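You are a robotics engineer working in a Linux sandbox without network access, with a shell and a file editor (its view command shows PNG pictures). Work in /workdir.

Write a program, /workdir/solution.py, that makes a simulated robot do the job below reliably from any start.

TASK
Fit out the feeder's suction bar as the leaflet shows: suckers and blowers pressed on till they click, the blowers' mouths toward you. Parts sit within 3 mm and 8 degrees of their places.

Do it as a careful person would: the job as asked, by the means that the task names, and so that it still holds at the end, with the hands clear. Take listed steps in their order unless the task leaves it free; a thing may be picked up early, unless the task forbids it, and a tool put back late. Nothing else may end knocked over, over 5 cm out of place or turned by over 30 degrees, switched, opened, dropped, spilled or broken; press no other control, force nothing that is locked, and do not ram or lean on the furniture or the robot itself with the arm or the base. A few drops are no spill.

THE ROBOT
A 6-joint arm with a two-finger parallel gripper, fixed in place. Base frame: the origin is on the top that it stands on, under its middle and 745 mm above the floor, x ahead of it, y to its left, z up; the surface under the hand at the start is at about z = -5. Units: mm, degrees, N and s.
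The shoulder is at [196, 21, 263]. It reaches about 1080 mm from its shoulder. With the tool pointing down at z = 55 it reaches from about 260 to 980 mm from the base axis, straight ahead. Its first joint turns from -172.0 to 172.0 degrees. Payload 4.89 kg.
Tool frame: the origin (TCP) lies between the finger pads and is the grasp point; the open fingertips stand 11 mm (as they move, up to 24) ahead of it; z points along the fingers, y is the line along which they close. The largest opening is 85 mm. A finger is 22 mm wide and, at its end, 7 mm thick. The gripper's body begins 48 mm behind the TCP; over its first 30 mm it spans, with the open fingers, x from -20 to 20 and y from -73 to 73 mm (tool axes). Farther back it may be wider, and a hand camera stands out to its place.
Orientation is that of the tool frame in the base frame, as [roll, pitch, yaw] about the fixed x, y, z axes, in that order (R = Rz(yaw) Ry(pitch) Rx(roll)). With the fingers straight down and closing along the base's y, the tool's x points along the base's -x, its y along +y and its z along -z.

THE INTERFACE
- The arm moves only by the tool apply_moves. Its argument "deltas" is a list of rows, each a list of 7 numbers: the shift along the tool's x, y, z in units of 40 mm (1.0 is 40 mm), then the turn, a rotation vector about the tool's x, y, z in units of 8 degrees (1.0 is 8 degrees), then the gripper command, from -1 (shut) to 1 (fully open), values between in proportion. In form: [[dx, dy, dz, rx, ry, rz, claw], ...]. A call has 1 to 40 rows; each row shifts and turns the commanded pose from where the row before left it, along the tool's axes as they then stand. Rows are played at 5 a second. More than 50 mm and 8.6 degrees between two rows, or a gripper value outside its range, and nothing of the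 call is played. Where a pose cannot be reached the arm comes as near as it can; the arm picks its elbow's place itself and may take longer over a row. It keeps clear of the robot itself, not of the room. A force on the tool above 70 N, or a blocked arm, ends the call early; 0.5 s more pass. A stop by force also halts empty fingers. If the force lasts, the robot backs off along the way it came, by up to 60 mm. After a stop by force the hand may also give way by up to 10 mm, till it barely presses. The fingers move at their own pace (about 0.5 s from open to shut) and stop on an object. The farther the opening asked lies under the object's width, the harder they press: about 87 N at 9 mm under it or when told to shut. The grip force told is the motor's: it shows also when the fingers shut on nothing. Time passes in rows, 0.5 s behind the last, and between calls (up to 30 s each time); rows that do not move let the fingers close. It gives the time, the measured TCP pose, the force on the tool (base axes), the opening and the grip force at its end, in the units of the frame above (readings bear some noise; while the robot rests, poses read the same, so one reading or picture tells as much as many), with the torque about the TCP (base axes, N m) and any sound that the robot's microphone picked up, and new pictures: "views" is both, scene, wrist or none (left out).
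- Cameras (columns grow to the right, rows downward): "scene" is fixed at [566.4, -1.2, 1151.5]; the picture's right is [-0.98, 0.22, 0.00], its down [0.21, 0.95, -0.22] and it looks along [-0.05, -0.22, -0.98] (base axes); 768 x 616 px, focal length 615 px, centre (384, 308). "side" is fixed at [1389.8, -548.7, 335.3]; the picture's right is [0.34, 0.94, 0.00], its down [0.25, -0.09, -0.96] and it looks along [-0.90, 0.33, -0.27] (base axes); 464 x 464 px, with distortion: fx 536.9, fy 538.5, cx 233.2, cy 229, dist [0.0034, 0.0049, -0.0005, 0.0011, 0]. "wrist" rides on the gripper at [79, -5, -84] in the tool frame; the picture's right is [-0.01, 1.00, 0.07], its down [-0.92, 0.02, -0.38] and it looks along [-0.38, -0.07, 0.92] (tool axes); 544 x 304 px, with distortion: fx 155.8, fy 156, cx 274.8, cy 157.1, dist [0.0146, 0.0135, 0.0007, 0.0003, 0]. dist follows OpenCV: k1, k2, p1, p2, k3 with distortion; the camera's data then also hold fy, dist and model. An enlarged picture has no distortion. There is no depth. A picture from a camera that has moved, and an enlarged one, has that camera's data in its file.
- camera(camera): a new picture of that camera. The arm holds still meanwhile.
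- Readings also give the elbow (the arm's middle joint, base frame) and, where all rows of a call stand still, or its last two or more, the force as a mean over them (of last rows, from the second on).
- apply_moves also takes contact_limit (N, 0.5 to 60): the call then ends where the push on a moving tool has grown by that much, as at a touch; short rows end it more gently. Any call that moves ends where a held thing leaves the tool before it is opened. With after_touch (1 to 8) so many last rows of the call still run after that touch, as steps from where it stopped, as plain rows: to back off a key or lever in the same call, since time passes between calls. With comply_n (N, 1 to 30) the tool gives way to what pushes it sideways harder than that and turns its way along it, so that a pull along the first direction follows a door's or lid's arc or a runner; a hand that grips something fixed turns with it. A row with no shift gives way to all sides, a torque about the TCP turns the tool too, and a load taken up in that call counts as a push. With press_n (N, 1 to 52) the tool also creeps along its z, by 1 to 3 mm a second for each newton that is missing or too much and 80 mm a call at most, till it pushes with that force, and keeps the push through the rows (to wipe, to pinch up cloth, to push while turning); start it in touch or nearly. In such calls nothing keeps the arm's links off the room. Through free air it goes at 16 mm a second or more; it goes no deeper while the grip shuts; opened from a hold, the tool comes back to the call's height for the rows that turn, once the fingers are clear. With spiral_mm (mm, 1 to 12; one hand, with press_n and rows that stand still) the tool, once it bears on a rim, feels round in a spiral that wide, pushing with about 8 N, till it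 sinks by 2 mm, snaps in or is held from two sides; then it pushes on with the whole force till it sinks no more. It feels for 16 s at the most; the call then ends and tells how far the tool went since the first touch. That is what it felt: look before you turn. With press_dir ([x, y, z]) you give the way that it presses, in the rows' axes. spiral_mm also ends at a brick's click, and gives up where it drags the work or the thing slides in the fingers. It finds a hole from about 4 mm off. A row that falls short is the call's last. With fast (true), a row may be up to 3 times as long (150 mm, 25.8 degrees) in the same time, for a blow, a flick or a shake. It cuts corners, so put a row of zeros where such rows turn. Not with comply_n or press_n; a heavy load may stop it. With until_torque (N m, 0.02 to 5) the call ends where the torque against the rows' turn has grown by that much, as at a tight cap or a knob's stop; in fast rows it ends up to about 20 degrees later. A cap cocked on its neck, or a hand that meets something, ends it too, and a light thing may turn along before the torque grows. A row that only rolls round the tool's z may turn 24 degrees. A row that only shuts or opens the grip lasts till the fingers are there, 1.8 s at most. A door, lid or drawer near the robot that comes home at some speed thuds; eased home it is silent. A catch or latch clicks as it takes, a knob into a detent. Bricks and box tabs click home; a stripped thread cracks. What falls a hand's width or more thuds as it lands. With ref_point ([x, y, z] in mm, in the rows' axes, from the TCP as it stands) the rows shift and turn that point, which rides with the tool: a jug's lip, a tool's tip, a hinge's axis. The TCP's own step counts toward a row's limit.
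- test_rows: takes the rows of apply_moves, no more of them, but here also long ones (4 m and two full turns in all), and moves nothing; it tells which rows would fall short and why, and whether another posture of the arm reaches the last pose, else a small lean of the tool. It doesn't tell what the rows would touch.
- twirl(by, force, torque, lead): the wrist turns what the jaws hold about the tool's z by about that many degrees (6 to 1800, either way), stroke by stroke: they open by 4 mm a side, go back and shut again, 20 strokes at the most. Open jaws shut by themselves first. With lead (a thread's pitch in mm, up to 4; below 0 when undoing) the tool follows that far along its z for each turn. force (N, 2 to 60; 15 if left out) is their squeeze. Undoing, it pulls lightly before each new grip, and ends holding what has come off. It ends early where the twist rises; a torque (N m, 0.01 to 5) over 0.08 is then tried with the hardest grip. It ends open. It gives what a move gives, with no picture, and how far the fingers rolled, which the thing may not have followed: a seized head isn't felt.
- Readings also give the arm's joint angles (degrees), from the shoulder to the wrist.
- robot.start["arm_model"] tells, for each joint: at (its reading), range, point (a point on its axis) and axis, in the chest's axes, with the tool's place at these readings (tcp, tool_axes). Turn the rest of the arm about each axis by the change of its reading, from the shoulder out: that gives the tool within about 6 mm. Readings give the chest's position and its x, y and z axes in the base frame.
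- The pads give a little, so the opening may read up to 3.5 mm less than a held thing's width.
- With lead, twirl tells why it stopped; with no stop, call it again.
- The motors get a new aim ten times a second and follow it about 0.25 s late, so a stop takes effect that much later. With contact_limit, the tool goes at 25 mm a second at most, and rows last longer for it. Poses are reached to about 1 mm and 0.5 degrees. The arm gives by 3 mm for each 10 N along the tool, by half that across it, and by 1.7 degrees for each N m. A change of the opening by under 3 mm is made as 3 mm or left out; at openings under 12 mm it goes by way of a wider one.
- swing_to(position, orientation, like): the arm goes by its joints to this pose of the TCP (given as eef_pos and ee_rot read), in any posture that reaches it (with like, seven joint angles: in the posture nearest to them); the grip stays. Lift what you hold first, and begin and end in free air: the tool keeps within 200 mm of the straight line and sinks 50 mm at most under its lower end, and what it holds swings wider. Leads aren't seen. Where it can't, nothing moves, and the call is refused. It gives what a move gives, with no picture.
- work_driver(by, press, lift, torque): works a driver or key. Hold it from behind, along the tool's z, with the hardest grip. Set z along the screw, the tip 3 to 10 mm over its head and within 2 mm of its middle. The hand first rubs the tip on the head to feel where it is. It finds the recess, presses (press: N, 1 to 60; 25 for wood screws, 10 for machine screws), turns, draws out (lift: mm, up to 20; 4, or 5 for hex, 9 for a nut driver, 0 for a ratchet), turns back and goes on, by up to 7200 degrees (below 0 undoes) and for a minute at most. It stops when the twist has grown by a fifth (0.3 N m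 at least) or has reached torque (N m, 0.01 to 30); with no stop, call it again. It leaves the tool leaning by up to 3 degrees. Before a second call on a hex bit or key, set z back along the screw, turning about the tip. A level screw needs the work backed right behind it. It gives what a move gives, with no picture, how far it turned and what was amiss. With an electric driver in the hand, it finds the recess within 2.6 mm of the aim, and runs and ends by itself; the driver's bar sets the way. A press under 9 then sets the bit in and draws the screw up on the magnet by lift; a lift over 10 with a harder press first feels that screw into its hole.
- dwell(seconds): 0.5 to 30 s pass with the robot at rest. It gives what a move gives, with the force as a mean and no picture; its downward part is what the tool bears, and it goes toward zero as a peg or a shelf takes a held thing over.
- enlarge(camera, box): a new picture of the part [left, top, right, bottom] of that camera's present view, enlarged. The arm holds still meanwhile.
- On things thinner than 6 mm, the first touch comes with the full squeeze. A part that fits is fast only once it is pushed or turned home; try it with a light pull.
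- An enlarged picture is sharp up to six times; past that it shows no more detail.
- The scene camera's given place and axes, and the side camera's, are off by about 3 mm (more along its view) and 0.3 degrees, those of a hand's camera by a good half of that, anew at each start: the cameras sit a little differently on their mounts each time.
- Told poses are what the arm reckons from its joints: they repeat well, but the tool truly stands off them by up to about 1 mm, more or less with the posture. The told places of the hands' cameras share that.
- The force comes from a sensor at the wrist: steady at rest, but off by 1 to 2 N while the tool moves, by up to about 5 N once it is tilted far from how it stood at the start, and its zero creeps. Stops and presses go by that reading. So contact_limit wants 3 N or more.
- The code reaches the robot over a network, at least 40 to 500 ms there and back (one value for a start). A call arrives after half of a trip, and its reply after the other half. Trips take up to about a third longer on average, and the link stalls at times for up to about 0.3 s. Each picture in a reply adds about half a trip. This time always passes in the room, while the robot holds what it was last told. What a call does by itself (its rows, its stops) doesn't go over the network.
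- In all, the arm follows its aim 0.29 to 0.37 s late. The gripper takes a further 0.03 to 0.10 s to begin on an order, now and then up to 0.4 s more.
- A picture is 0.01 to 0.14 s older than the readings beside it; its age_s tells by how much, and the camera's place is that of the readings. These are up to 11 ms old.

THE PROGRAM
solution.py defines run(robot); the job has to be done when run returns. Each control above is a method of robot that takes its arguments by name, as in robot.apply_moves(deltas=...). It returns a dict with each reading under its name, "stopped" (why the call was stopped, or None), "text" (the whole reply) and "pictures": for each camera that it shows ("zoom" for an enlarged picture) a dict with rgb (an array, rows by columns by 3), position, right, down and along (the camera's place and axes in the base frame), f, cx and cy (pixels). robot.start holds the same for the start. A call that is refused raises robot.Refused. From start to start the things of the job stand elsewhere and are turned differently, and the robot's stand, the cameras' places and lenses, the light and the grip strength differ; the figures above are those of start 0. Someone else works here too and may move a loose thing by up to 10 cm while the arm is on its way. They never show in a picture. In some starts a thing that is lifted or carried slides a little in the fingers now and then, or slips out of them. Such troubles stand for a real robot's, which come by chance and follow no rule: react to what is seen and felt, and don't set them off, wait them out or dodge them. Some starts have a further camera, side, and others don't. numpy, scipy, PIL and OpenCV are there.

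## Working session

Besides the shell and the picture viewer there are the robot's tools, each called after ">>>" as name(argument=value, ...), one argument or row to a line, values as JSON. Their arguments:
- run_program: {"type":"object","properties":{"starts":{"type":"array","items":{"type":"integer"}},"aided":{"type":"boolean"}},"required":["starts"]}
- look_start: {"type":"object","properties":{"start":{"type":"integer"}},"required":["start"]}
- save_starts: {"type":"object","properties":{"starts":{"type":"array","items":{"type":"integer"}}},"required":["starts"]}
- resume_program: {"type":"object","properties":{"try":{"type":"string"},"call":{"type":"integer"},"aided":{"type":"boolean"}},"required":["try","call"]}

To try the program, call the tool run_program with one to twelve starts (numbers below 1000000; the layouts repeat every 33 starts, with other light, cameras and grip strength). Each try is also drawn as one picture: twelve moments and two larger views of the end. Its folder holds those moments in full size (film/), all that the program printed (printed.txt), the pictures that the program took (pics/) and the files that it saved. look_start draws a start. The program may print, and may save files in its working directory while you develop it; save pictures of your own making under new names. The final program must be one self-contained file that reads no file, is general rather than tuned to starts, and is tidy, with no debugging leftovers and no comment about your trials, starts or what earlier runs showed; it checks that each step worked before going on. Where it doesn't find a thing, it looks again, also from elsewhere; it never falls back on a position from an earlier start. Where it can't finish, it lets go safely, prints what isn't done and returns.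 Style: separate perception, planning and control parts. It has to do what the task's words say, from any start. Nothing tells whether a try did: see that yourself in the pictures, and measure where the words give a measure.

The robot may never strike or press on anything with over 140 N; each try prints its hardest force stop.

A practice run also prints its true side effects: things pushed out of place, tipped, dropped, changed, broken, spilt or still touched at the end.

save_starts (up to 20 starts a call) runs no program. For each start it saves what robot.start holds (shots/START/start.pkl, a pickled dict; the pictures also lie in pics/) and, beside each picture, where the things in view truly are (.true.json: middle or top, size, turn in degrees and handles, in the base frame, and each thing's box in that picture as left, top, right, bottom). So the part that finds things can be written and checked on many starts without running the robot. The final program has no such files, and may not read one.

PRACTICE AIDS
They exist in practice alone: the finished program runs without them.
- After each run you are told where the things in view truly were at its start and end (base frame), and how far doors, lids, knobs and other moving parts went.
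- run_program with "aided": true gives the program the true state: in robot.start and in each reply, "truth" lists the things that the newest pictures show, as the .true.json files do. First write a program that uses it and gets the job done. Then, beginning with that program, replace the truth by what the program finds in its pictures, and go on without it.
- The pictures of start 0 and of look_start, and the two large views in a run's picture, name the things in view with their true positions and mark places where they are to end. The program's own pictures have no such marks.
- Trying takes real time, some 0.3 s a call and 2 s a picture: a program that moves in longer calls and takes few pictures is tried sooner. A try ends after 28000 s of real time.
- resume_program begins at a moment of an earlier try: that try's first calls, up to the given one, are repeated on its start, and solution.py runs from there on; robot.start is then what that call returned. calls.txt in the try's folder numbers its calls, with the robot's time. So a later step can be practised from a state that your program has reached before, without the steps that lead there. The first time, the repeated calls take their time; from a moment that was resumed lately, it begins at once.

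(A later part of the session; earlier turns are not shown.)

```bash
cd /workdir && cat src/44_job.py
```

```text
class Fitter:
    """Does the handling, one checked step at a time."""
    MOST_STEPS, MOST_REPEATS = 50, 7     # for the two parts of one kind, and of one and the same setback
    SECURE_SHARE = 0.7                   # of its kind's engagement, at which a part stays on its seat
    DAB_PATTERN = np.vstack([circle((0, 0, 0), 1.3 * ring, max(6 * ring, 1))[:, :3] for ring in range(3)])

    def __init__(self, arm, scout):
        self.arm, self.scout, self.world = arm, scout, arm.world
        self.pressed = set()     # (kind, seat) of the parts that clicked or bore the hardest press
        self.misses = 0          # of the seat, with the present load

    def fit(self, kind):
        """Fit both parts of a kind. Each round does what the state of the work calls for."""
        setbacks = []
        for _ in range(self.MOST_STEPS):
            try:
                unfinished = [seat for seat in kind.seats if self.fault(kind, seat)]
                begun = [seat for seat in unfinished if (kind, seat) in self.world.seated]
                if self.arm.load:
                    self._deliver(kind)
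                elif begun:
                    self._finish(kind, begun[0])
                elif unfinished:
                    self._fetch(kind)
                else:
                    return
            except Setback as setback:
                print(f"{kind.name}: {setback}")
                setbacks.append(str(setback))
                if setbacks.count(str(setback)) == self.MOST_REPEATS:
                    break
                if isinstance(setback, NoRoom) and not self.arm.load:
                    self.scout.refine_map()
        raise Setback(f"gave up on the {kind.name}s")

    def review(self, kind):
        """Look at the fitted parts of a kind from a new side, and put right what later work has disturbed."""
        for seat in kind.seats:
            part = self.scout.inspect(kind, seat, from_here=False)
            log('review', kind.colour, part and 'height %.1f angle %.1f' % self.world.bar.misfit(part, seat), err(part))  #DEV
            if part is None or self.world.bar.misfit(part, seat)[0] > HEIGHT_TOLERANCE:
                self.pressed.discard((kind, seat))
        self.fit(kind)

    def fault(self, kind, seat):
        """What is still to be done for a part, or None."""
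        part = self.world.seated.get((kind, seat))
        if part is None:
            return "put on"
        height, angle = self.world.bar.misfit(part, seat)
        is_pressed = (kind, seat) in self.pressed
        if abs(angle) > MOUTH_TOLERANCE * (2 if is_pressed else 1):
            return "turned"
        if (kind.clicks or height > HEIGHT_TOLERANCE) and not is_pressed:
            return "pressed home"
        return None

    def _fetch(self, kind):
        """Take up a part of this kind, or a neighbour that is in its way."""
        arm, world = self.arm, self.world
        if not world.stock(kind):
            self.scout.take_stock([kind])
        if not world.stock(kind):
            self.scout.search_bar(kind)
        grasp = None
        for _ in range(5):
            grasp = grasp or choose_grasp(world, kind, arm.pose)
            if grasp is None:
                dump(arm)  #DEV
                return self._drag_out(kind)
            log('fetch', grasp.part.kind.colour, grasp.part.middle, 'tilt %.0f' % grasp.part.tilt, desc(grasp.pose, world.bar), 'w %.0f' % grasp.width)  #DEV
            planned = grasp
            try:
                arm.travel(planned.hover, planned.opening)
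                grasp = planned.moved_to(self.scout.look_again(planned.part))
                if grasp is None or grasp_cost(world, grasp) == np.inf:
                    grasp = None
                elif is_near(planned.pose, grasp.pose, 8):
                    return self._grasp(grasp)
            except Setback:
                world.failed.append(planned.pose)
                raise
        raise Setback("no grasp stayed valid")

    def _drag_out(self, kind):
        """Draw a part that leaves no room for the fingers into the open, with their tips on top of it."""
        arm, world = self.arm, self.world
        for part in world.stock(kind)[:1]:
            part = self.scout.look_again(part, from_here=False)
            stroke = plan_drag(world, part, arm.pose)
            if stroke is None:
                self.scout.forget(part)
                continue
            log('drag', part.middle, 'by', (stroke.poses[-1] - stroke.poses[0])[:3, 3], desc(stroke.poses[0], world.bar))  #DEV
            self._come_in(stroke, 5)
            if not arm.nudge(Z * -15, 1.5, contact_limit=LIGHT_TOUCH):
                arm.nudge(Z * -2.5, rest=2)
                log('   touch', arm.position - stroke.poses[0][:3, 3], arm.force)  #DEV
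                arm.nudge((stroke.poses[-1] - stroke.poses[0])[:3, 3], 3, contact_limit=FIRM_TOUCH)
                log('   dragged', arm.position - stroke.poses[0][:3, 3], arm.force)  #DEV
            arm.nudge(Z * 8)
            arm.withdraw()
            return world.loose.remove(part)
        raise NoRoom("none is in sight and within reach")

    def _grasp(self, grasp):
        arm, world = self.arm, self.world
        lift = plan_lift(world, grasp)[1]
        if not is_near(arm.pose, grasp.hover, 12):
            arm.travel(grasp.hover, grasp.opening)
        arm.line(grasp.pose @ shift(-Z * (HOVER - 15)))
        if arm.line(grasp.pose, 4, contact_limit=LIGHT_TOUCH):
            arm.settle(grasp.pose)
        elif arm.distance_to(grasp.pose) < 3:
            log('   touched early by', arm.position - grasp.pose[:3, 3])  #DEV
            arm.nudge(Z)
        else:
            log('   touched early by', arm.position - grasp.pose[:3, 3])  #DEV
            arm.line(grasp.hover)
            raise Setback("the fingers met something on the way in")
        astray = apply(inverse(arm.pose), grasp.pose[:3, 3]) * (1, 0, 1)
        load = Load(grasp.load.part.moved(astray), grasp.width)
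        arm.grip(grasp.width)
        log('   grip %.1f of %.1f, %.0f N' % (arm.opening, grasp.width, arm.grip_force), arm.force)  #DEV
        if not arm.feels(load):
            arm.set_opening(grasp.opening)
            arm.withdraw()
            raise Setback("the fingers did not get hold of it")
        arm.load, self.misses = load, 0
        world.loose.remove(grasp.part)
        world.failed.clear()
        arm.follow(lift)

    def _deliver(self, kind):
        """Bring the load on a seat if it is due and can go there, or else set it down in the open."""
        arm, world = self.arm, self.world
        if not arm.feels(arm.load):
            return self._note_loss()
        due = arm.load.part.kind is kind and self.misses < 3
        self.misses += 1
        placement = due and plan_seating(world, arm.load, arm.pose)[1]
        placement = placement or Clearing(world).plan_set_down(arm.load, arm.pose)[1]
        if placement is None:
            raise Setback("there is no place for what the hand holds")
        log('deliver', placement.seat.x if placement.seat else 'BENCH', desc(placement.pose, world.bar), 'descent %.1f' % placement.descent)  #DEV
        arm.travel(shift(Z * placement.descent) @ placement.pose)
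        if placement.seat:
            self._put_on(placement)
        else:
            self._set_down(placement)

    def _note_loss(self):
        """The load is gone. It may have fallen on its seat; otherwise it will be sought on the bench."""
        arm, kind = self.arm, self.arm.load.part.kind
        arm.load = None
        print(f"a {kind.name} slipped out of the fingers")
        for seat in self.world.free_seats(kind):
            if np.linalg.norm((self.world.bar.home(kind, seat)[:3, 3] - fingertip_edge(arm.pose))[:2]) < 30:
                self.scout.inspect(kind, seat)
        self.scout.take_stock([kind])

    def _aim(self, placement):
        """The hand's goal for a placement, corrected by how the load and the seat appear together."""
        arm, world = self.arm, self.world
        target = placement.pose @ arm.load.part.pose
        for _ in range(3):
            offset = self.scout.look_at_load(placement.seat)
            previous, placement = placement, replace(placement, pose=target @ inverse(arm.load.part.pose))
            log('   aim: bar', offset @ world.bar.pose[:3, :3], 'hand', apply(inverse(previous.pose), placement.pose[:3, 3]), rotation_between(previous.pose, placement.pose))  #DEV
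            if is_near(previous.pose, placement.pose, 2.5):
                return shift(offset) @ placement.pose
            if placement_cost(world, arm.load, placement) == np.inf:
                break
            arm.line(shift(Z * placement.descent) @ placement.pose)
        raise Setback("it has shifted in the fingers")

    def _put_on(self, placement):
        arm, seat, kind = self.arm, placement.seat, self.arm.load.part.kind
        if kind.has_mouth:
            arm.set_opening(0)
        goal, clicks = self._aim(placement), arm.clicks
        meeting = shift(Z * (placement.descent - STAND_OFF)) @ goal
        depth = self._plug_in(meeting, goal) if kind.has_mouth else self._slip_on(meeting, goal)
        log('   depth %.1f' % depth, 'side', (arm.position - goal[:3, 3])[:2], 'F', arm.force, 'grip %.1f %.0f' % (arm.opening, arm.grip_force))  #DEV
        if depth < self.SECURE_SHARE * kind.engagement:
            arm.line(shift(Z * STAND_OFF) @ meeting, 8)
            raise Setback("it did not go on its seat")
        self._let_go(placement.opening)
        if arm.clicks > clicks:
            self.pressed.add((kind, seat))
        self._check(kind, seat)
        self.world.tried.clear()

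    def _poise(self, meeting):
        """Bring the load to just over where it meets its seat. Returns whether it is still held."""
        over = shift(Z * 3) @ meeting
        if self.arm.line(over, 5, contact_limit=LIGHT_TOUCH):
            self.arm.settle(over)
        return self.arm.feels(self.arm.load)

    def _slip_on(self, meeting, goal):
        """Lower the load over its stem, feeling round if it catches. Returns how far it went on."""
        arm, secure = self.arm, self.SECURE_SHARE * self.arm.load.part.kind.engagement
        if self._poise(meeting):
            arm.line(goal, 2, contact_limit=FIRM_TOUCH)
        if arm.feels(arm.load) and -4 < meeting[2, 3] - arm.position[2] < secure:
            log('   spiral at %.1f' % (meeting[2, 3] - arm.position[2]))  #DEV
            arm.follow([], rest=3, press_n=FIRM_TOUCH, press_dir=(-arm.pose[2, :3]).tolist(), spiral_mm=3)
        return meeting[2, 3] - arm.position[2]

    def _plug_in(self, meeting, goal):
        """Dab for the hole round where it was seen, and push the load's pin in. Returns how deep that went."""
        arm, wanted, rim = self.arm, self.arm.load.part.kind.engagement, []
        for aside in self.DAB_PATTERN:
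            if not self._poise(shift(aside) @ meeting):
                break
            zero = arm.rest()
            arm.line(shift(aside) @ goal, 1.5, contact_limit=LIGHT_TOUCH)
            touch = meeting[2, 3] - arm.position[2]
            if not rim or touch > min(rim) + 1.2:
                arm.push_down(zero, HELD_PRESS + 4 * (self.misses - 1), meeting[2, 3] - wanted)
            log('   dab', aside, 'touch %.1f now %.1f' % (touch, meeting[2, 3] - arm.position[2]), 'side', (apply(arm.pose, arm.load.part.foot) - apply(goal, arm.load.part.foot))[:2])  #DEV
            if meeting[2, 3] - arm.position[2] > self.SECURE_SHARE * wanted:
                with suppress(Setback):
                    self.scout.look_at_load()
                return self.world.bar.centre[2] - apply(arm.pose, arm.load.part.foot)[2]
            rim.append(touch)
            arm.nudge(Z * (meeting[2, 3] + 6 - arm.position[2]))
        return 0.0

    def _set_down(self, placement):
        arm, world = self.arm, self.world
        arm.line(placement.pose, 4, contact_limit=LIGHT_TOUCH)
        part = arm.load.part.at(arm.pose @ arm.load.part.pose)
        self._let_go(placement.opening)
        world.loose.append(part)
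        world.tried.append(part)
        self.scout.look_again(part)
        if len(world.tried) % 4 == 0:
            raise NoRoom("no grasp of it reaches its seat")

    def _let_go(self, opening):
        self.arm.set_opening(opening)
        self.arm.load = None
        self.arm.withdraw()

    def _check(self, kind, seat):
        if self.scout.inspect(kind, seat) is None:
            self.pressed.discard((kind, seat))
            raise Setback("it does not show on its seat")
        log('   seated: height %.1f angle %.1f' % self.world.bar.misfit(self.world.seated[kind, seat], seat), err(self.world.seated[kind, seat]))  #DEV

    def _finish(self, kind, seat):
        part, fault = self.world.seated[kind, seat], self.fault(kind, seat)
        if fault == "turned":
            self._twist(part, self.world.bar.misfit(part, seat)[1])
        elif self._press(part, seat):
            self.pressed.add((kind, seat))
        self._check(kind, seat)
        if self.fault(kind, seat) == fault:
            raise Setback(f"it is not yet fully {fault}")

    def _come_in(self, stroke, short):
        """Bring the hand to just short of a stroke's first pose."""
        if stroke is None:
            raise NoRoom("there is no room for the hand at its seat")
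        self.arm.travel(stroke.poses[0] @ shift(-Z * HOVER), stroke.opening)
        goal = shift(Z * short) @ stroke.poses[0]
        if not self.arm.line(goal, 5, contact_limit=LIGHT_TOUCH):
            self.arm.withdraw()
            raise Setback("the fingers met something over its seat")
        self.arm.settle(goal)

    def _twist(self, part, angle):
        arm = self.arm
        stroke = plan_twist(self.world, part, angle, arm.pose)
        log('twist %.0f' % angle, stroke and desc(stroke.poses[0], self.world.bar))  #DEV
        self._come_in(stroke, 0)
        arm.grip(part.width)
        arm.follow(stroke.poses[1:], contact_limit=2 * FIRM_TOUCH)
        log('   twisted, grip %.1f' % arm.opening, arm.force, arm.stopped)  #DEV
        self._let_go(stroke.opening)

    def _press(self, part, seat):
        """Press a part down with the fingertips.

        Returns whether it clicked, or bore the whole force and is as low as it should be.
        """
        arm, kind = self.arm, part.kind
        opening = 0 if kind.has_mouth else max(part.width - 11, 2 * kind.seats[0].radius + 3)
        stroke, clicks = plan_press(self.world, part.top, opening, arm.pose, part), arm.clicks
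        log('press', stroke and desc(stroke.poses[0], self.world.bar))  #DEV
        self._come_in(stroke, 5)
        lowest = shift(-Z * (self.world.bar.misfit(part, seat)[0] + 7)) @ stroke.poses[0]
        borne = arm.press_home(HARDEST_PRESS if kind.clicks else 2 * FIRM_TOUCH, lowest)
        height, _ = self.world.bar.misfit(part.moved(fingertip_edge(arm.pose) - part.top), seat)
        log('   pressed: borne', borne, 'felt height %.1f' % height, 'side', (arm.pose - lowest)[:2, 3])  #DEV
        arm.nudge(Z * 6)
        arm.withdraw()
        return arm.clicks > clicks or (borne and height < HEIGHT_TOLERANCE)

    def leave(self):
        """Put down whatever is still held, and take the hand away from the work."""
        arm, world = self.arm, self.world
        if arm.load:
            placement = Clearing(world).plan_set_down(arm.load, arm.pose)[1]
            with suppress(Setback):
                if placement:
                    arm.travel(shift(Z * placement.descent) @ placement.pose)
            arm.nudge(Z * (world.bar.bench_level - arm.position[2]), 4, contact_limit=LIGHT_TOUCH)
            self._let_go(arm.load.width + 8)
        clear = viewpoint(world, arm.position * (1, 1, 0) + Z * max(arm.position[2], 250),
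                          azimuth(arm.pose[:3, 1]) + 90, arm.asked_opening)
        if clear is not None:
            arm.travel(clear)


def run(robot):
    arm = Arm(robot)
    scout = Scout(arm, Cameras(robot, arm))
    fitter = Fitter(arm, scout)
    try:
        scout.survey()
        for kind in LEAFLET_ORDER:
            fitter.fit(kind)
        for kind in LEAFLET_ORDER:
            if kind.clicks:
                fitter.review(kind)
    except (Setback, robot.Refused) as reason:
        print(f"stopping: {reason}")
    with suppress(Setback):
        fitter.leave()
    log('END clicks', arm.clicks, 'rss', rss())  #DEV
    undone = [f"a {kind.name} is not {fitter.fault(kind, seat)}"
              for kind in LEAFLET_ORDER for seat in kind.seats if fitter.fault(kind, seat)]
    print("not done: " + "; ".join(undone) if undone else "the suction bar is fitted out")
```

View /workdir/runs/064_start1003/film.png

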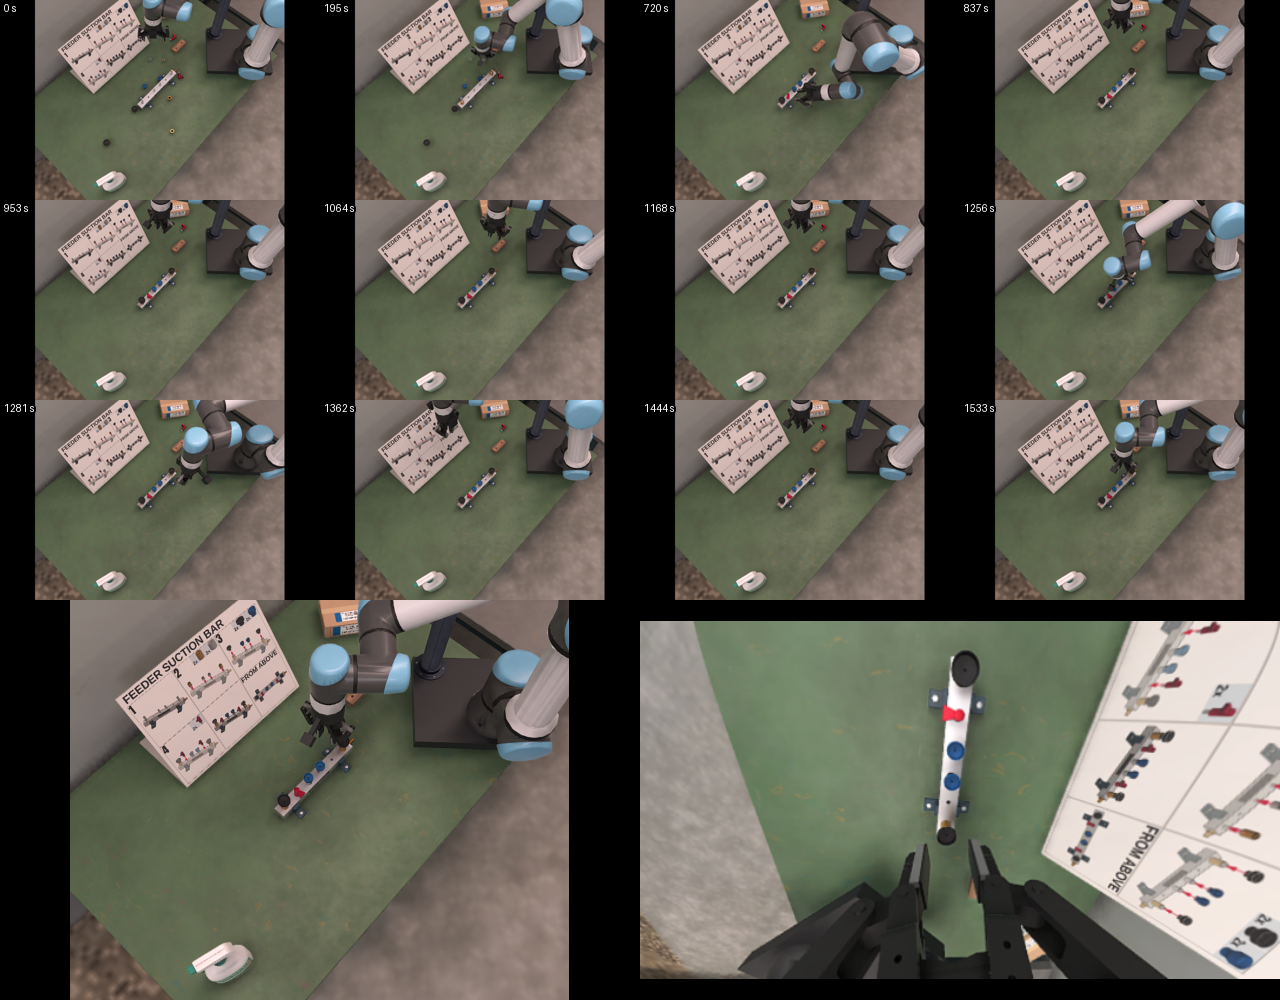

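```bash
cd /workdir && cp solution.py /tmp/final2.py && cat src/42_scout.py src/26_parts.py
```

```text
class Scout:
    """Takes the cameras to where they see, and enters what they find in the world."""
    SURE_FROM_AFAR, SURE_FROM_NEAR, SURE_IN_HAND = 0.36, 0.23, 0.2     # the least merits of fits
    MOST_OVERVIEWS = 12

    def __init__(self, arm, cameras):
        self.arm, self.cameras, self.world = arm, cameras, arm.world
        self.false_leads = []    # parts that a closer look did not bear out
        self.overviews = {"scene": [], "wrist": []}

    def survey(self):
        """Find the bar, the parts and whatever else stands on the bench."""
        arm, world = self.arm, self.world
        arm.asked_opening = TRAVEL_OPENING
        arm.nudge(Z * max(LOOKOUT_LEVEL - arm.position[2], 0), 30)
        world.bar = self._find_bar()
        self._look_round([None] + lookouts(world, world.bar.pose, TRAVEL_OPENING))
        world.bar = face_leaflet(self.overviews["scene"] + self.overviews["wrist"], world.bar)
        self.cameras.bench_tints = {camera: bench_tint(views, world.bar) for camera, views in self.overviews.items()}
        self._draw_map()
        self._measure_bar()
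        self._align_scene_camera()
        self.take_stock(LEAFLET_ORDER)
        self._draw_map()
        dump(arm, views=[encv(v) for v in self.overviews['scene'] + self.overviews['wrist']])  #DEV

    def refine_map(self):
        """Look over the bench from further places, so that the map blocks less room that is really free."""
        taken = len(self.overviews["wrist"])
        if taken < self.MOST_OVERVIEWS:
            self._look_round(lookouts(self.world, self.world.bar.pose @ turn(Z * 12 * taken), TRAVEL_OPENING))
            self._draw_map()

    def _tour(self, poses):
        """Go to each of some poses that can be reached; None stands for the present one."""
        for pose in poses:
            try:
                if pose is not None:
                    self.arm.travel(pose, TRAVEL_OPENING)
            except Setback:
                log('   tour: skipped a pose', pose[:3, 3], self.arm.position)  #DEV
                continue
            yield pose

    def _look_round(self, poses):
        for _ in self._tour(poses):
            for camera, views in self.overviews.items():
                views.append(self.cameras.look(camera))

    def _draw_map(self):
        world, views = self.world, self.overviews["scene"] + self.overviews["wrist"]
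        world.height_map = HeightMap(views, world.bar, world.parts(), world.kinematics.root)

    def _find_bar(self):
        scene = self.cameras.look("scene")
        middle = scene.on_level(scene.centre, ROUGH_BENCH_LEVEL)
        for _ in self._tour([None] + lookouts(self.world, shift(middle) @ turn(Z * azimuth(middle)), TRAVEL_OPENING)):
            views = {camera: self.cameras.look(camera) for camera in ("scene", "wrist")}
            for camera, view in views.items():
                rough = spot_bar(view, middle)
                bar, support = outline_bar(self.cameras.zoom(camera, rough.centre, 200), rough)
                log('bar', camera, bar.centre, 'scale %.3f support %.2f' % (bar.scale, support))  #DEV
                if support > 0.5:
                    return face_leaflet(views.values(), bar)
        raise Setback("the suction bar was not found")

    def _measure_bar(self):
        """Look at the bar from both sides and feel its height. That also calibrates the wrist camera."""
        world, bar = self.world, self.world.bar
        poses = [viewpoint(world, apply(bar.pose, (x, 0, 115)), azimuth(bar.pose[:3, 0]) + yaw, TRAVEL_OPENING)
                 for x, yaw in ((-80, 90), (80, 90), (80, -90), (-80, -90))]
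        views = [self.cameras.zoom("wrist", bar.centre, 105) for _ in self._tour(p for p in poses if p is not None)]
        if len(views) < 2:
            raise Setback("the wrist camera cannot get near the bar")
        centre = np.median([outline_bar(view, bar)[0].centre for view in views], 0)
        world.bar, _, support = measure_bar(views, bar.moved(centre - bar.centre), level_is_known=False)
        log('bar seen', len(views), world.bar.centre, 'scale %.3f support %.2f' % (world.bar.scale, support))  #DEV
        if support < 0.4:
            raise Setback("the suction bar does not look as expected")
        bar = world.bar.moved(Z * (self._feel_bar_level() - world.bar.centre[2]))
        world.bar, offset, _ = measure_bar(views, bar, level_is_known=True)
        self.cameras.offsets["wrist"] += offset
        log('bar felt', world.bar.centre, 'yaw %.1f scale %.3f support %.2f' % (azimuth(world.bar.pose[:3, 0]), world.bar.scale, _), offset)  #DEV

    def _feel_bar_level(self):
        arm = self.arm
        stroke = plan_press(self.world, self.world.bar.centre + Z * 12, 0, arm.pose)
        if stroke is None:
            raise Setback("the bar is out of reach")
        arm.travel(shift(Z * 35) @ stroke.poses[0], 0)
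        touched = (arm.line(stroke.poses[0], 5, contact_limit=LIGHT_TOUCH)
                   and not arm.nudge(Z * -25, 1.5, contact_limit=LIGHT_TOUCH))
        level = fingertip_edge(arm.pose)[2]
        arm.nudge(Z * 60)
        if not touched:
            raise Setback("the bar was not felt where it was seen")
        return level

    def _align_scene_camera(self):
        """Shift the scene camera so that it sees the bar where the wrist camera does."""
        bar, views = self.world.bar, self.overviews["scene"]
        seen, support = max((outline_bar(copy(view), bar) for view in views), key=lambda fit: fit[1])
        log('scene offset', bar.centre - seen.centre, 'support %.2f' % support)  #DEV
        if support > 0.4:
            self.cameras.offsets["scene"] += (bar.centre - seen.centre) @ views[0].axes
            for view in views:
                view.eye += bar.centre - seen.centre

    def take_stock(self, kinds):
        """Look for the missing parts of some kinds: from here, from several places high up, then from close by."""
        world, leads = self.world, []
        kinds = sorted(kinds, key=lambda kind: kind.colour == "steel")     # the least telling colour last
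        for _ in self._tour([None] + lookouts(world, world.bar.pose, TRAVEL_OPENING)):
            for camera in ("scene", "wrist"):
                leads += self._scan(camera, kinds)
                if not any(map(world.missing, kinds)):
                    return
        for kind in kinds:
            for spot in likeliest_spots([(merit, spot) for merit, other, spot in leads if other is kind]):
                poses = close_viewpoints(world, spot, TRAVEL_OPENING, self.arm.pose) if world.is_vacant(spot) else ()
                for _ in self._tour(pose for pose in poses if world.missing(kind)):
                    self._follow_lead("wrist", kind, spot, self.SURE_FROM_NEAR)

    def search_bar(self, kind):
        """Look along the bar's top for a part that has fallen on it."""
        world, bar = self.world, self.world.bar
        for middle in apply(bar.frame, lattice((X, 100, 100)) + Z * 10):
            poses = close_viewpoints(world, middle, TRAVEL_OPENING, self.arm.pose)
            for _ in self._tour(pose for pose in poses if world.missing(kind)):
                for spot in middle + lattice((bar.frame[:3, 0], 40, 20)):
                    if world.missing(kind):
                        self._follow_lead("wrist", kind, spot, self.SURE_FROM_AFAR)

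    def _scan(self, camera, kinds):
        """Follow the leads in one whole picture. Returns rows of merit, kind and spot."""
        world = self.world
        overview = Overview(self.cameras.look(camera), world.bar)
        return [(self._follow_lead(camera, kind, spot, self.SURE_FROM_AFAR), kind, spot)
                for kind in filter(world.missing, kinds)
                for spot in overview.sightings(kind, world.parts()) if world.missing(kind)]

    def _follow_lead(self, camera, kind, spot, least_merit):
        """Enter the part at a spot if it shows clearly enough. Returns how clearly it does."""
        world = self.world
        refuted = sum(other.kind is kind and other.distance(spot) < 15 for other in self.false_leads)
        part, merit = find_resting(self.cameras.zoom(camera, spot, 48), kind, spot, world.bar, world.parts())
        log('   lead', camera, kind.colour, spot[:2].round(), 'merit %.2f' % merit, err(part))  #DEV
        if merit > least_merit + 0.08 * refuted and world.is_vacant(part.middle):
            world.loose.append(part)
        return merit

    def forget(self, part):
        self.world.loose.remove(part)
        self.false_leads.append(part)

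    def _views_of(self, point, radius, from_here=True):
        """Close views of a point: first from where the hand is, then from two other sides."""
        others = close_viewpoints(self.world, point, TRAVEL_OPENING, self.arm.pose)
        for _ in self._tour(itertools.chain([None] * from_here, others)):
            yield self.cameras.zoom("wrist", point, radius)

    def look_again(self, part, from_here=True):
        """A loose part as the wrist camera shows it now. Its close neighbours are brought up to date too."""
        world = self.world
        for view in self._views_of(part.middle, 48, from_here):
            neighbours = [other for other in world.loose if other is not part and other.distance(part.middle) < 45]
            for old in neighbours + [part]:
                new, merit = find_resting(view, old.kind, old.middle, world.bar, world.parts(old))
                if merit > self.SURE_FROM_NEAR:
                    world.loose[world.loose.index(old)] = new
            if merit > self.SURE_FROM_NEAR:
                log('   hover', new.middle, 'moved', new.middle - part.middle, 'merit %.2f' % merit, err(new))  #DEV
                return new
        self.forget(part)
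        raise Setback("it is not where it was seen")

    def look_at_load(self, seat=None):
        """Measure how the load sits in the hand. Returns how far a seat appears from its known place."""
        arm, world = self.arm, self.world
        expected = arm.load.part.at(arm.pose @ arm.load.part.pose)
        view = self.cameras.zoom("wrist", expected.middle - Z * (20 if seat else 0), 55)
        part, merit = find_held(view, expected, arm.pose, arm.opening)
        log('   load', err(part))  #DEV
        if merit < self.SURE_IN_HAND:
            raise Setback("it does not show in the hand")
        arm.load = Load(part.at(inverse(arm.pose) @ part.pose), arm.load.width)
        return bar_offset(view, world.bar, seat, world.parts() + [part]) if seat else np.zeros(3)

    def inspect(self, kind, seat, from_here=True):
        """The part of some kind on a seat, or None."""
        world = self.world
        supposed = world.seated.setdefault((kind, seat), Part(kind, world.bar.home(kind, seat), world.bar.scale))
        for view in self._views_of(supposed.middle, 40, from_here):
            part, merit = find_seated(view, kind, seat, world.bar, world.parts(supposed))
            if merit > self.SURE_FROM_NEAR:
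                world.seated[kind, seat] = part
                return part
        del world.seated[kind, seat]
        return None


# By how much a part has more of its colour than the ground round it: too little, and enough.
COLOUR_CONTRASTS = {"steel": (0.11, 0.18), "brass": (0.07, 0.14), "black": (0.1, 0.5),
                    "blue": (0.35, 0.7), "red": (0.3, 0.6)}


def ramp(values, low, high):
    return np.clip((values - low) / (high - low), 0, 1)


def colour_evidence(view, bench_colour):
    """For each part colour, how much each pixel looks like it, judged against the bench's colour."""
    rgb = cv2.GaussianBlur(view.rgb.astype(np.float32), (0, 0), 0.6)
    red, green, blue = np.moveaxis(np.log((rgb + 8) / np.float32(bench_colour + 8)), 2, 0)
    evidence = {"red": ramp(red - green, 0.6, 1.0), "blue": ramp(blue - red, 0.4, 0.8)}
    glaring_yellow = ramp(rgb[..., :2].min(2), 235, 248) * ramp(rgb[..., 1] - rgb[..., 2], 35, 60)
    evidence["brass"] = (np.maximum(ramp(green - blue, 0.1, 0.45) * ramp(red - blue, 0.35, 0.7), glaring_yellow)
                         * (1 - cv2.dilate(evidence["red"], disc(3))))
    neutral = 1 - cv2.dilate(np.max(list(evidence.values()), 0), disc(2))
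    evidence["black"] = neutral * ramp(-(red + green + blue) / 3, 0.35, 0.65)
    evidence["steel"] = neutral * ramp(view.slope, 0.03, 0.15)
    return evidence


class Overview:
    """A whole picture laid flat on the bench, in which spots of the parts' colours are sought."""
    CELL, REACH = 2.0, 760.0

    def __init__(self, view, bar):
        self.view, self.bar = view, bar
        run = np.arange(-self.REACH, self.REACH, self.CELL)
        self.spots = np.dstack([*np.meshgrid(run, run), np.zeros((len(run), len(run)))])
        self.spots += (*bar.centre[:2], bar.bench_level + 14)
        self.pixels = view.project(self.spots)
        weight = np.float32(bare_bench(view, bar))
        local_colour = ((cv2.blur(view.rgb * weight[..., None], (61, 61)) + 0.01 * view.bench_colour)
                        / (cv2.blur(weight, (61, 61))[..., None] + 0.01))
        self.evidence = colour_evidence(view, local_colour)
        in_picture = np.all((self.pixels > 0) & (self.pixels < view.size - 1), -1)
        self.on_bench = in_picture & (cv2.blur(sample(weight, self.pixels), (45, 45)) > 0.1)

    def sightings(self, kind, known, most=4):
        """Places that may hold a part of this kind besides the known ones, the likeliest first."""
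        shapes = [box.corners(2) for box in self.bar.boxes] + [part.points for part in known]
        unexplained = 1 - cv2.dilate(silhouette(self.view, shapes), disc(2))
        evidence = sample(np.float32(self.evidence[kind.colour] * unexplained), self.pixels)
        radius = np.hypot(*np.mgrid[-25:26, -25:26]) * self.CELL
        middle, ring = radius < kind.spread, (radius > 1.4 * kind.spread + 8) & (radius < 1.4 * kind.spread + 18)
        response = cv2.filter2D(evidence, -1, middle / middle.sum() - 1.5 * ring / ring.sum()) * self.on_bench
        peaks = (response > 0.1) & (response == cv2.dilate(response, np.ones((21, 21))))
        spots = self.spots[peaks][np.argsort(-response[peaks])]
        return spots[self.view.shows(spots)][:most] if len(spots) else spots


def likeliest_spots(leads, most=4):
    """The distinct spots of some (merit, spot), those that came up most often and most clearly first."""
    groups = []
    for merit, spot in leads:
        group = next((group for group in groups if np.linalg.norm(group[1] - spot) < 20), None)
        if group:
            group[0] += merit + 0.1
        else:
            groups.append([merit, spot])
    return [spot for _, spot in sorted(groups, key=lambda group: -group[0])[:most]]


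def shown_contour(part, view, others):
    contour = part.contour_from(view.eye)
    return contour[view.shows(apply(part.frame, contour[:, :3]), others)]


def has_colour(view, part, others):
    """Whether the picture's colours fit a part. Metal mirrors its surroundings, so less is asked of it."""
    points = apply(part.frame, shown_contour(part, view, others)[:, :3])
    if len(points) < 12:
        return False
    pixels = view.project(points + 0.2 * (part.middle - points))
    shares = {colour: sample(image, pixels).mean() for colour, image in view.colours.items()}
    foreign = max(shares[colour] for colour in ("red", "blue", "brass") if colour != part.kind.colour)
    return foreign < 0.3 and shares[part.kind.colour] >= {"steel": 0, "brass": 0.03}.get(part.kind.colour, 0.2)


def isolation(view, part, others, on_bench):
    """From 1 if a part's colour ends at its outline, with bench all round, to 0 if it is a piece of something else."""
    covered = silhouette(view, [apply(part.frame, piece) for piece in convex_pieces(part.kind)])
    outside, inside = (cv2.distanceTransform(mask, cv2.DIST_L2, 3) / view.pixels_per_mm(part.middle)
                       for mask in (1 - covered, covered))

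    def shown(mask, level):
        pixels = np.argwhere(mask)[::5]
        return tuple(pixels[view.shows(view.on_level(pixels[:, ::-1], level), others)].T)

    ring, body = shown((outside > 2) & (outside < 5), part.floor + 1), shown(inside > 0.8, part.middle[2])
    if min(len(ring[0]), len(body[0])) < 10:
        return 0.0
    colour = view.colours[part.kind.colour]
    contrast = ramp(colour[body].mean() - colour[ring].mean(), *COLOUR_CONTRASTS[part.kind.colour])
    is_close = np.linalg.norm(view.eye - part.middle) < 290     # from close by, the bench's tint varies with the spot
    ground = likeness(view.tint[ring], np.median(view.tint[ring], 0)) if is_close else view.bench_likeness[ring]
    return contrast * (ramp(ground.mean(), 0.55, 0.95) if on_bench else 1)


def fit_part(view, part, others, slides, turns, distort=np.eye(4)):
    """Fit a part to a view. It may slide and turn about its middle by some vectors, whose lengths
    tell how much is likely. Returns the part and the share of its contour that lies on edges."""
    freedom = np.array([[*way, 0, 0, 0] for way in slides] + [[0, 0, 0, *axis] for axis in turns], float)
    unscale = np.diag([1 / part.scale] * 3 + [1])

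    def moved(values):
        step = values @ freedom
        return part.turned(step[3:]).moved(step[:3])

    def contour_in(frame, _):
        return shown_contour(part.at(np.linalg.solve(distort, frame) @ unscale), view, others)

    values, support = fit_contours([view], contour_in, lambda values, _: distort @ moved(values).frame,
                                   np.ones(len(freedom)), (2.5, 1.5, 1.0, 0.6))
    part = moved(values)
    share_shown = len(shown_contour(part, view, others)) / len(part.contour_from(view.eye))
    return part, support * min(share_shown / 0.6, 1)


def best_guesses(view, guesses, others, shifts, count, distort=np.eye(4)):
    """The guesses at a part that agree best with a view, each moved by the best of some shifts."""
    trials = []
    for guess in guesses:
        contour = shown_contour(guess, view, others)
        if len(contour) >= 30:
            offset, score = best_shift(view, distort @ guess.frame, contour, shifts, 0.9)
            trials.append((score, guess.moved(offset)))
    return [guess for _, guess in sorted(trials, key=lambda trial: -trial[0])[:count]]


def best_fit(view, fits, others):
    """The best of some (part, merit). It has no merit unless the part's colour is there too."""
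    part, merit = max(fits, key=lambda fit: fit[1], default=(None, 0.0))
    note_fit(view, part, merit, others)  #DEV
    return part, merit if merit > 0 and has_colour(view, part, others) else 0.0


def find_resting(view, kind, spot, bar, others):
    """The part of this kind that rests on the bench or the bar near a spot, in whichever way, and how sure that is."""
    on_bench = spot[2] < bar.centre[2]
    foot, fits = np.array([*spot[:2], bar.bench_level if on_bench else bar.centre[2]]), []
    others = [other for other in others + bar.boxes if other.distance(spot) < 70]
    teetering = [resting_pose(kind, turn(Y * kind.lying_tilt / 2))] * kind.soft
    for rest in resting_poses(kind) + teetering:
        is_round = abs(rest[2, 2]) > 0.99 and not kind.has_mouth
        guesses = [Part.resting(kind, rest, foot, yaw, bar.scale) for yaw in range(0, 360, 360 if is_round else 12)]
        guesses = [guess.moved((foot - guess.middle) * (1, 1, 0)) for guess in guesses]
        for guess in best_guesses(view, guesses, others, lattice((X, 14, 1.5), (Y, 14, 1.5)), 3):
            turns = (10 * Z,) + (6 * unit(np.cross(Z, guess.axis)),) * (kind.soft and not is_round)
            part, support = fit_part(view, guess, others, (3 * X, 3 * Y), turns)
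            is_usual = abs(part.tilt - 90 * kind.has_mouth) < 1
            fits.append((part, support * isolation(view, part, others, on_bench) * (1 if is_usual else 0.9)))
    return best_fit(view, fits, others)


def find_held(view, expected, hand, opening):
    """The part between the pads. It is where it is expected, unless it shows to have slid or tipped a little."""
    closing = hand[:3, 1]
    aside = unit(np.cross(expected.middle - view.eye, closing))
    squash = min((opening + 0.5) / expected.width, 1.0) if expected.kind.soft else 1.0
    distort = hand @ np.diag([1, squash, 1, 1]) @ inverse(hand)
    spin = (6 * expected.axis,) * expected.kind.has_mouth

    def loose_fit(guess):
        part, support = fit_part(view, guess, [], (5 * Z, closing), (10 * closing, *spin), distort)
        return part, support * (1 - ramp(angle_between(part.axis, expected.axis), 6, 26))

    kept = fit_part(view, expected, [], (0.4 * aside, closing), spin, distort)
    guesses = [expected.turned(closing * angle) for angle in (-8, 0, 8)]
    guesses = best_guesses(view, guesses, [], lattice((Z, 12, 1)), 3, distort)
    slid = max(map(loose_fit, [kept[0]] + guesses), key=lambda fit: fit[1])
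    for _n, _f in (('kept', kept), ('slid', slid)): log('      held', _n, (_f[0].middle - expected.middle) @ hand[:3, :3], 'ang %.1f sup %.2f' % (angle_between(_f[0].axis, expected.axis), _f[1]), 'squash %.2f' % squash)  #DEV
    stayed = abs((kept[0].middle - expected.middle) @ aside) < 1.0 and kept[1] > 0.75 * slid[1]
    return best_fit(view, [kept] if stayed else [kept, slid], [])


def find_seated(view, kind, seat, bar, others):
    """The part of this kind that is on a seat, home or not."""
    home = Part(kind, bar.home(kind, seat), bar.scale)
    guesses = [home.turned(Z * angle) for angle in range(0, 360, 8 if kind.has_mouth else 360)]
    guesses = best_guesses(view, guesses, [], np.arange(0, kind.travel)[:, None] * Z, 2)
    aside = unit(np.cross(Z, home.middle - view.eye))
    slides, turns = (1.5 * aside, 0.3 * np.cross(Z, aside), 4 * Z), (1.5 * X, 1.5 * Y) + (10 * Z,) * kind.has_mouth
    return best_fit(view, [fit_part(view, guess, others, slides, turns) for guess in guesses], others)
```

```bash
cd /workdir && tail -330 runs/064_start1003/calls.txt | awk '{printf "%s | ", $0} END {print ""}'; ls dev tools; cat dev/common.py
```

```text
573 971.0 s camera | 574 974.8 s apply_moves | 575 975.0 s camera | 576 975.5 s enlarge | 577 976.9 s camera | 578 977.4 s enlarge | 579 982.0 s apply_moves | 580 982.2 s enlarge | 581 983.6 s enlarge | 582 984.8 s enlarge | 583 986.4 s enlarge | 584 987.9 s enlarge | 585 995.2 s apply_moves | 586 995.5 s enlarge | 587 996.7 s enlarge | 588 998.0 s enlarge | 589 999.6 s enlarge | 590 1001.1 s enlarge | 591 1004.3 s apply_moves | 592 1004.5 s enlarge | 593 1006.1 s enlarge | 594 1007.6 s enlarge | 595 1009.1 s enlarge | 596 1010.4 s enlarge | 597 1017.0 s apply_moves | 598 1017.2 s enlarge | 599 1018.7 s enlarge | 600 1020.2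 s enlarge | 601 1021.6 s enlarge | 602 1022.9 s enlarge | 603 1025.8 s apply_moves | 604 1026.0 s enlarge | 605 1027.6 s enlarge | 606 1029.1 s enlarge | 607 1030.5 s enlarge | 608 1031.6 s enlarge | 609 1036.1 s apply_moves | 610 1036.3 s enlarge | 611 1037.7 s enlarge | 612 1039.2 s enlarge | 613 1040.6 s enlarge | 614 1041.8 s enlarge | 615 1046.3 s apply_moves | 616 1046.5 s camera | 617 1046.9 s camera | 618 1050.5 s apply_moves | 619 1050.7 s camera | 620 1051.1 s camera | 621 1059.6 s apply_moves | 622 1059.8 s camera | 623 1060.2 s camera | 624 1063.8 s apply_moves | 625 1064.0 s camera | 626 1064.4 s camera | 627 1067.9 s camera | 628 1068.5 s camera | 629 1075.0 s apply_moves | 630 1075.2 s camera | 631 1075.8 s enlarge | 632 1077.0 s camera | 633 1085.4 s apply_moves | 634 1085.7 s camera | 635 1086.2 s enlarge | 636 1087.5 s camera | 637 1087.9 s enlarge | 638 1092.0 s apply_moves | 639 1092.2 s camera | 640 1092.8 s camera | 641 1096.3 s apply_moves | 642 1096.6 s camera | 643 1097.2 s enlarge | 644 1098.4 s camera | 645 1098.8 s enlarge | 646 1103.3 s apply_moves | 647 1103.5 s enlarge | 648 1104.8 s enlarge | 649 1106.1 s enlarge | 650 1107.6 s enlarge | 651 1109.2 s enlarge | 652 1116.7 s apply_moves | 653 1116.9 s enlarge | 654 1118.1 s enlarge | 655 1119.3 s enlarge | 656 1120.9 s enlarge | 657 1122.3 s enlarge | 658 1125.4 s apply_moves | 659 1125.6 s enlarge | 660 1127.2 s enlarge | 661 1128.7 s enlarge | 662 1130.2 s enlarge | 663 1131.4 s enlarge | 664 1138.1 s apply_moves | 665 1138.3 s enlarge | 666 1139.9 s enlarge | 667 1141.4 s enlarge | 668 1142.9 s enlarge | 669 1144.2 s enlarge | 670 1147.1 s apply_moves | 671 1147.3 s enlarge | 672 1148.8 s enlarge | 673 1150.3 s enlarge | 674 1151.7 s enlarge | 675 1152.8 s enlarge | 676 1157.3 s apply_moves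 | 677 1157.5 s enlarge | 678 1158.9 s enlarge | 679 1160.3 s enlarge | 680 1161.8 s enlarge | 681 1162.9 s enlarge | 682 1164.0 s camera | 683 1164.6 s camera | 684 1167.3 s apply_moves | 685 1167.5 s camera | 686 1168.1 s enlarge | 687 1169.4 s camera | 688 1177.8 s apply_moves | 689 1178.0 s camera | 690 1178.6 s enlarge | 691 1179.8 s camera | 692 1180.2 s enlarge | 693 1184.4 s apply_moves | 694 1184.6 s camera | 695 1185.2 s camera | 696 1188.9 s apply_moves | 697 1189.2 s camera | 698 1189.7 s enlarge | 699 1191.0 s camera | 700 1191.4 s enlarge | 701 1196.0 s apply_moves | 702 1196.2 s enlarge | 703 1197.5 s enlarge | 704 1198.7 s enlarge | 705 1200.2 s enlarge | 706 1201.7 s enlarge | 707 1209.0 s apply_moves | 708 1209.2 s enlarge | 709 1210.4 s enlarge | 710 1211.7 s enlarge | 711 1213.2 s enlarge | 712 1214.7 s enlarge | 713 1217.8 s apply_moves | 714 1218.0 s enlarge | 715 1219.6 s enlarge | 716 1221.0 s enlarge | 717 1222.5 s enlarge | 718 1223.8 s enlarge | 719 1230.3 s apply_moves | 720 1230.5 s enlarge | 721 1232.1 s enlarge | 722 1233.6 s enlarge | 723 1235.1 s enlarge | 724 1236.4 s enlarge | 725 1239.2 s apply_moves | 726 1239.4 s enlarge | 727 1240.9 s enlarge | 728 1242.4 s enlarge | 729 1243.8 s enlarge | 730 1244.9 s enlarge | 731 1249.3 s apply_moves | 732 1249.6 s enlarge | 733 1251.0 s enlarge | 734 1252.3 s enlarge | 735 1253.7 s enlarge | 736 1254.9 s enlarge | 737 1255.9 s camera | 738 1256.5 s camera | 739 1259.3 s apply_moves | 740 1259.5 s camera | 741 1260.0 s enlarge | 742 1261.3 s camera | 743 1269.7 s apply_moves | 744 1269.9 s camera | 745 1270.5 s enlarge | 746 1271.8 s camera | 747 1272.2 s enlarge | 748 1276.2 s apply_moves | 749 1276.5 s camera | 750 1277.0 s camera | 751 1280.9 s apply_moves | 752 1281.1 s camera | 753 1281.7 s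 enlarge | 754 1283.0 s camera | 755 1283.5 s enlarge | 756 1288.0 s apply_moves | 757 1288.2 s enlarge | 758 1289.5 s enlarge | 759 1290.7 s enlarge | 760 1292.2 s enlarge | 761 1293.7 s enlarge | 762 1301.0 s apply_moves | 763 1301.3 s enlarge | 764 1302.4 s enlarge | 765 1303.7 s enlarge | 766 1305.1 s enlarge | 767 1306.6 s enlarge | 768 1309.8 s apply_moves | 769 1310.0 s enlarge | 770 1311.6 s enlarge | 771 1313.0 s enlarge | 772 1314.5 s enlarge | 773 1315.7 s enlarge | 774 1322.2 s apply_moves | 775 1322.4 s enlarge | 776 1324.0 s enlarge | 777 1325.4 s enlarge | 778 1326.9 s enlarge | 779 1328.1 s enlarge | 780 1331.1 s apply_moves | 781 1331.3 s enlarge | 782 1332.8 s enlarge | 783 1334.3 s enlarge | 784 1335.7 s enlarge | 785 1336.8 s enlarge | 786 1341.3 s apply_moves | 787 1341.5 s enlarge | 788 1342.9 s enlarge | 789 1344.3 s enlarge | 790 1345.8 s enlarge | 791 1346.8 s enlarge | 792 1347.9 s camera | 793 1348.4 s camera | 794 1351.2 s apply_moves | 795 1351.4 s camera | 796 1352.0 s enlarge | 797 1353.3 s camera | 798 1362.0 s apply_moves | 799 1362.2 s camera | 800 1362.7 s enlarge | 801 1364.0 s camera | 802 1364.4 s enlarge | 803 1368.7 s apply_moves | 804 1369.0 s camera | 805 1369.5 s camera | 806 1373.3 s apply_moves | 807 1373.5 s camera | 808 1374.1 s enlarge | 809 1375.3 s camera | 810 1375.8 s enlarge | 811 1380.5 s apply_moves | 812 1380.7 s enlarge | 813 1382.0 s enlarge | 814 1383.2 s enlarge | 815 1384.8 s enlarge | 816 1386.3 s enlarge | 817 1393.7 s apply_moves | 818 1394.0 s enlarge | 819 1395.2 s enlarge | 820 1396.4 s enlarge | 821 1397.9 s enlarge | 822 1399.4 s enlarge | 823 1402.5 s apply_moves | 824 1402.9 s enlarge | 825 1404.4 s enlarge | 826 1405.9 s enlarge | 827 1407.3 s enlarge | 828 1408.6 s enlarge | 829 1415.2 s apply_moves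 | 830 1415.4 s enlarge | 831 1417.0 s enlarge | 832 1418.4 s enlarge | 833 1419.9 s enlarge | 834 1421.2 s enlarge | 835 1424.0 s apply_moves | 836 1424.3 s enlarge | 837 1425.8 s enlarge | 838 1427.3 s enlarge | 839 1428.7 s enlarge | 840 1429.8 s enlarge | 841 1434.3 s apply_moves | 842 1434.5 s enlarge | 843 1435.9 s enlarge | 844 1437.3 s enlarge | 845 1438.6 s enlarge | 846 1439.8 s enlarge | 847 1440.8 s camera | 848 1441.4 s camera | 849 1444.1 s apply_moves | 850 1444.4 s camera | 851 1444.9 s enlarge | 852 1446.1 s camera | 853 1454.5 s apply_moves | 854 1454.7 s camera | 855 1455.3 s enlarge | 856 1456.6 s camera | 857 1457.0 s enlarge | 858 1461.3 s apply_moves | 859 1461.6 s camera | 860 1462.1 s camera | 861 1465.8 s apply_moves | 862 1466.1 s camera | 863 1466.6 s enlarge | 864 1467.8 s camera | 865 1468.2 s enlarge | 866 1472.8 s apply_moves | 867 1473.0 s enlarge | 868 1474.2 s enlarge | 869 1475.4 s enlarge | 870 1477.0 s enlarge | 871 1478.4 s enlarge | 872 1485.8 s apply_moves | 873 1486.0 s enlarge | 874 1487.2 s enlarge | 875 1488.4 s enlarge | 876 1489.9 s enlarge | 877 1491.4 s enlarge | 878 1494.6 s apply_moves | 879 1494.8 s enlarge | 880 1496.4 s enlarge | 881 1497.8 s enlarge | 882 1499.3 s enlarge | 883 1500.6 s enlarge | 884 1507.1 s apply_moves | 885 1507.3 s enlarge | 886 1508.9 s enlarge | 887 1510.3 s enlarge | 888 1511.7 s enlarge | 889 1513.0 s enlarge | 890 1515.8 s apply_moves | 891 1516.0 s enlarge | 892 1517.4 s enlarge | 893 1518.8 s enlarge | 894 1520.1 s enlarge | 895 1521.2 s enlarge | 896 1525.6 s apply_moves | 897 1525.9 s enlarge | 898 1527.2 s enlarge | 899 1528.5 s enlarge | 900 1529.9 s enlarge | 901 1531.0 s enlarge | 902 1533.3 s apply_moves | 
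dev:
common.py
drops.py
e1.py
e2.py
e3.py
e4.py
e5.py
e6.py
e7.py
e8.py
e9.py
leads.py
lib0.py
pole.py
resume.py
short.py
slips.py
sv.py

tools:
build.sh
cases.py
ed.py
ends.py
islands.py
ld.py
mapat.py
mapeval.py
masks.py
mont.py
nom.sh
nominal.py
plansim.py
pool.py
regress.py
showcase.py
sv.py
u.py
why.py
import pickle, time, os
np.set_printoptions(precision=1,suppress=True,linewidth=190)
NOW=[0.0]; TRUTH=[]; _LOG=[]; _N=[0]; _CASES=[]
def log(*a):
    with open('log.txt','a') as f: print('%5.0f'%NOW[0],*a,file=f)
_print=print
def print(*a,**k):
    if 'file' not in k: log('PRINT',*a)
    _print(*a,**k)
def desc(pose,bar):
    return 'yaw %.0f lean %.0f'%(wrap(azimuth(pose[:3,1])+90-azimuth(bar.pose[:3,0])),np.degrees(np.arcsin(pose[2,0])))
def err(part):
    if not part: return ''
    c=apply(part.frame,(8,0,10)) if part.kind.has_mouth else part.middle
    ts=[t for t in TRUTH if t['name']==part.kind.name]
    if not ts: return ''
    t=min(ts,key=lambda t:np.linalg.norm(c-t['centre']))
    return 'ERR %s tilt %.0f/%s'%(c-t['centre'],part.tilt,t['tilt'])+(' yaw %.0f/%s'%(azimuth(part.pose[:3,0]),t['yaw']) if part.kind.has_mouth else '')
def note_fit(view,part,support,others):
    _N[0]+=1
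    im=np.ascontiguousarray(view.rgb[:,:,::-1]).copy()
    if part:
        for u,v in np.round(view.project(apply(part.frame,shown_contour(part,view,others)[:,:3]))).astype(int): im[v,u]=(0,255,0)
    cv2.putText(im,'%d %.2f'%(_N[0],support),(5,20),0,0.7,(0,255,255),2)
    cv2.imwrite('fit%03d.jpg'%_N[0],im)
    log('      fit%03d'%_N[0],part and part.kind.colour,'sup %.2f'%support,part and (bool(has_colour(view,part,others)),round(part.tilt)))
def encv(view):
    v={k:getattr(view,k) for k in('size','axes','eye','focal','centre','dist','bench_tint')}; v['png']=cv2.imencode('.png',view.rgb)[1]
    v['boxes']=[(b.pose,b.half) for b in view.blockers if isinstance(b,Box)]; v['caps']=[(b.start,b.end,b.radius) for b in view.blockers if isinstance(b,Capsule)]
    return v
def _record(f):
    def g(view,*a):
        def enc(x):
            if isinstance(x,Part): return ('part',x.kind.name,x.pose,x.scale)
            if isinstance(x,Bar): return ('bar',x.pose,x.scale)
            if isinstance(x,Kind): return ('kind',x.name)
            if isinstance(x,Seat): return ('seat',x.x)
            if isinstance(x,list): return [enc(y) for y in x]
            return x
        v=encv(view)
        with open('cases.pkl','ab') as h: pickle.dump((f.__name__,_N[0]+1,v,[enc(x) for x in a],list(TRUTH)),h)
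        return f(view,*a)
    return g
find_resting,find_held,find_seated,bar_offset=map(_record,(find_resting,find_held,find_seated,bar_offset))
def patch(robot):
    p=robot.start.setdefault('pictures',{})
    if 'wrist' not in p or 'scene' not in p:
        for c in('scene','wrist'):
            r=robot.camera(camera=c); p[c]=r['pictures'][c]
        if 'eef_pos' not in robot.start:
            r=robot.dwell(seconds=0.5)
            robot.start.update({k:v for k,v in r.items() if k!='pictures'})
_D=[0]
def dump(arm,**more):
    w=arm.world; _D[0]+=1
    if _D[0]>3: return
    P=lambda p:(p.kind.name,p.pose,p.scale)
    hm=w.height_map and (w.height_map.origin,w.height_map.heights,w.height_map.field.astype(np.float16))
    pickle.dump(dict(start={k:arm.robot.start[k] for k in('arm_model','chest position')},cam=w.hand.camera_pose,bar=w.bar and (w.bar.pose,w.bar.scale),hm=hm,loose=[P(p) for p in w.loose],seated=[(s.x,P(p)) for (k,s),p in w.seated.items()],pose=arm.pose,joints=arm.joints,load=arm.load and (P(arm.load.part),arm.load.width),**more),open('dump%d.pkl'%_D[0],'wb'))
def rss():
    import resource
    return resource.getrusage(resource.RUSAGE_SELF).ru_maxrss//1024, resource.getrlimit(resource.RLIMIT_AS), resource.getrlimit(resource.RLIMIT_CPU)
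```

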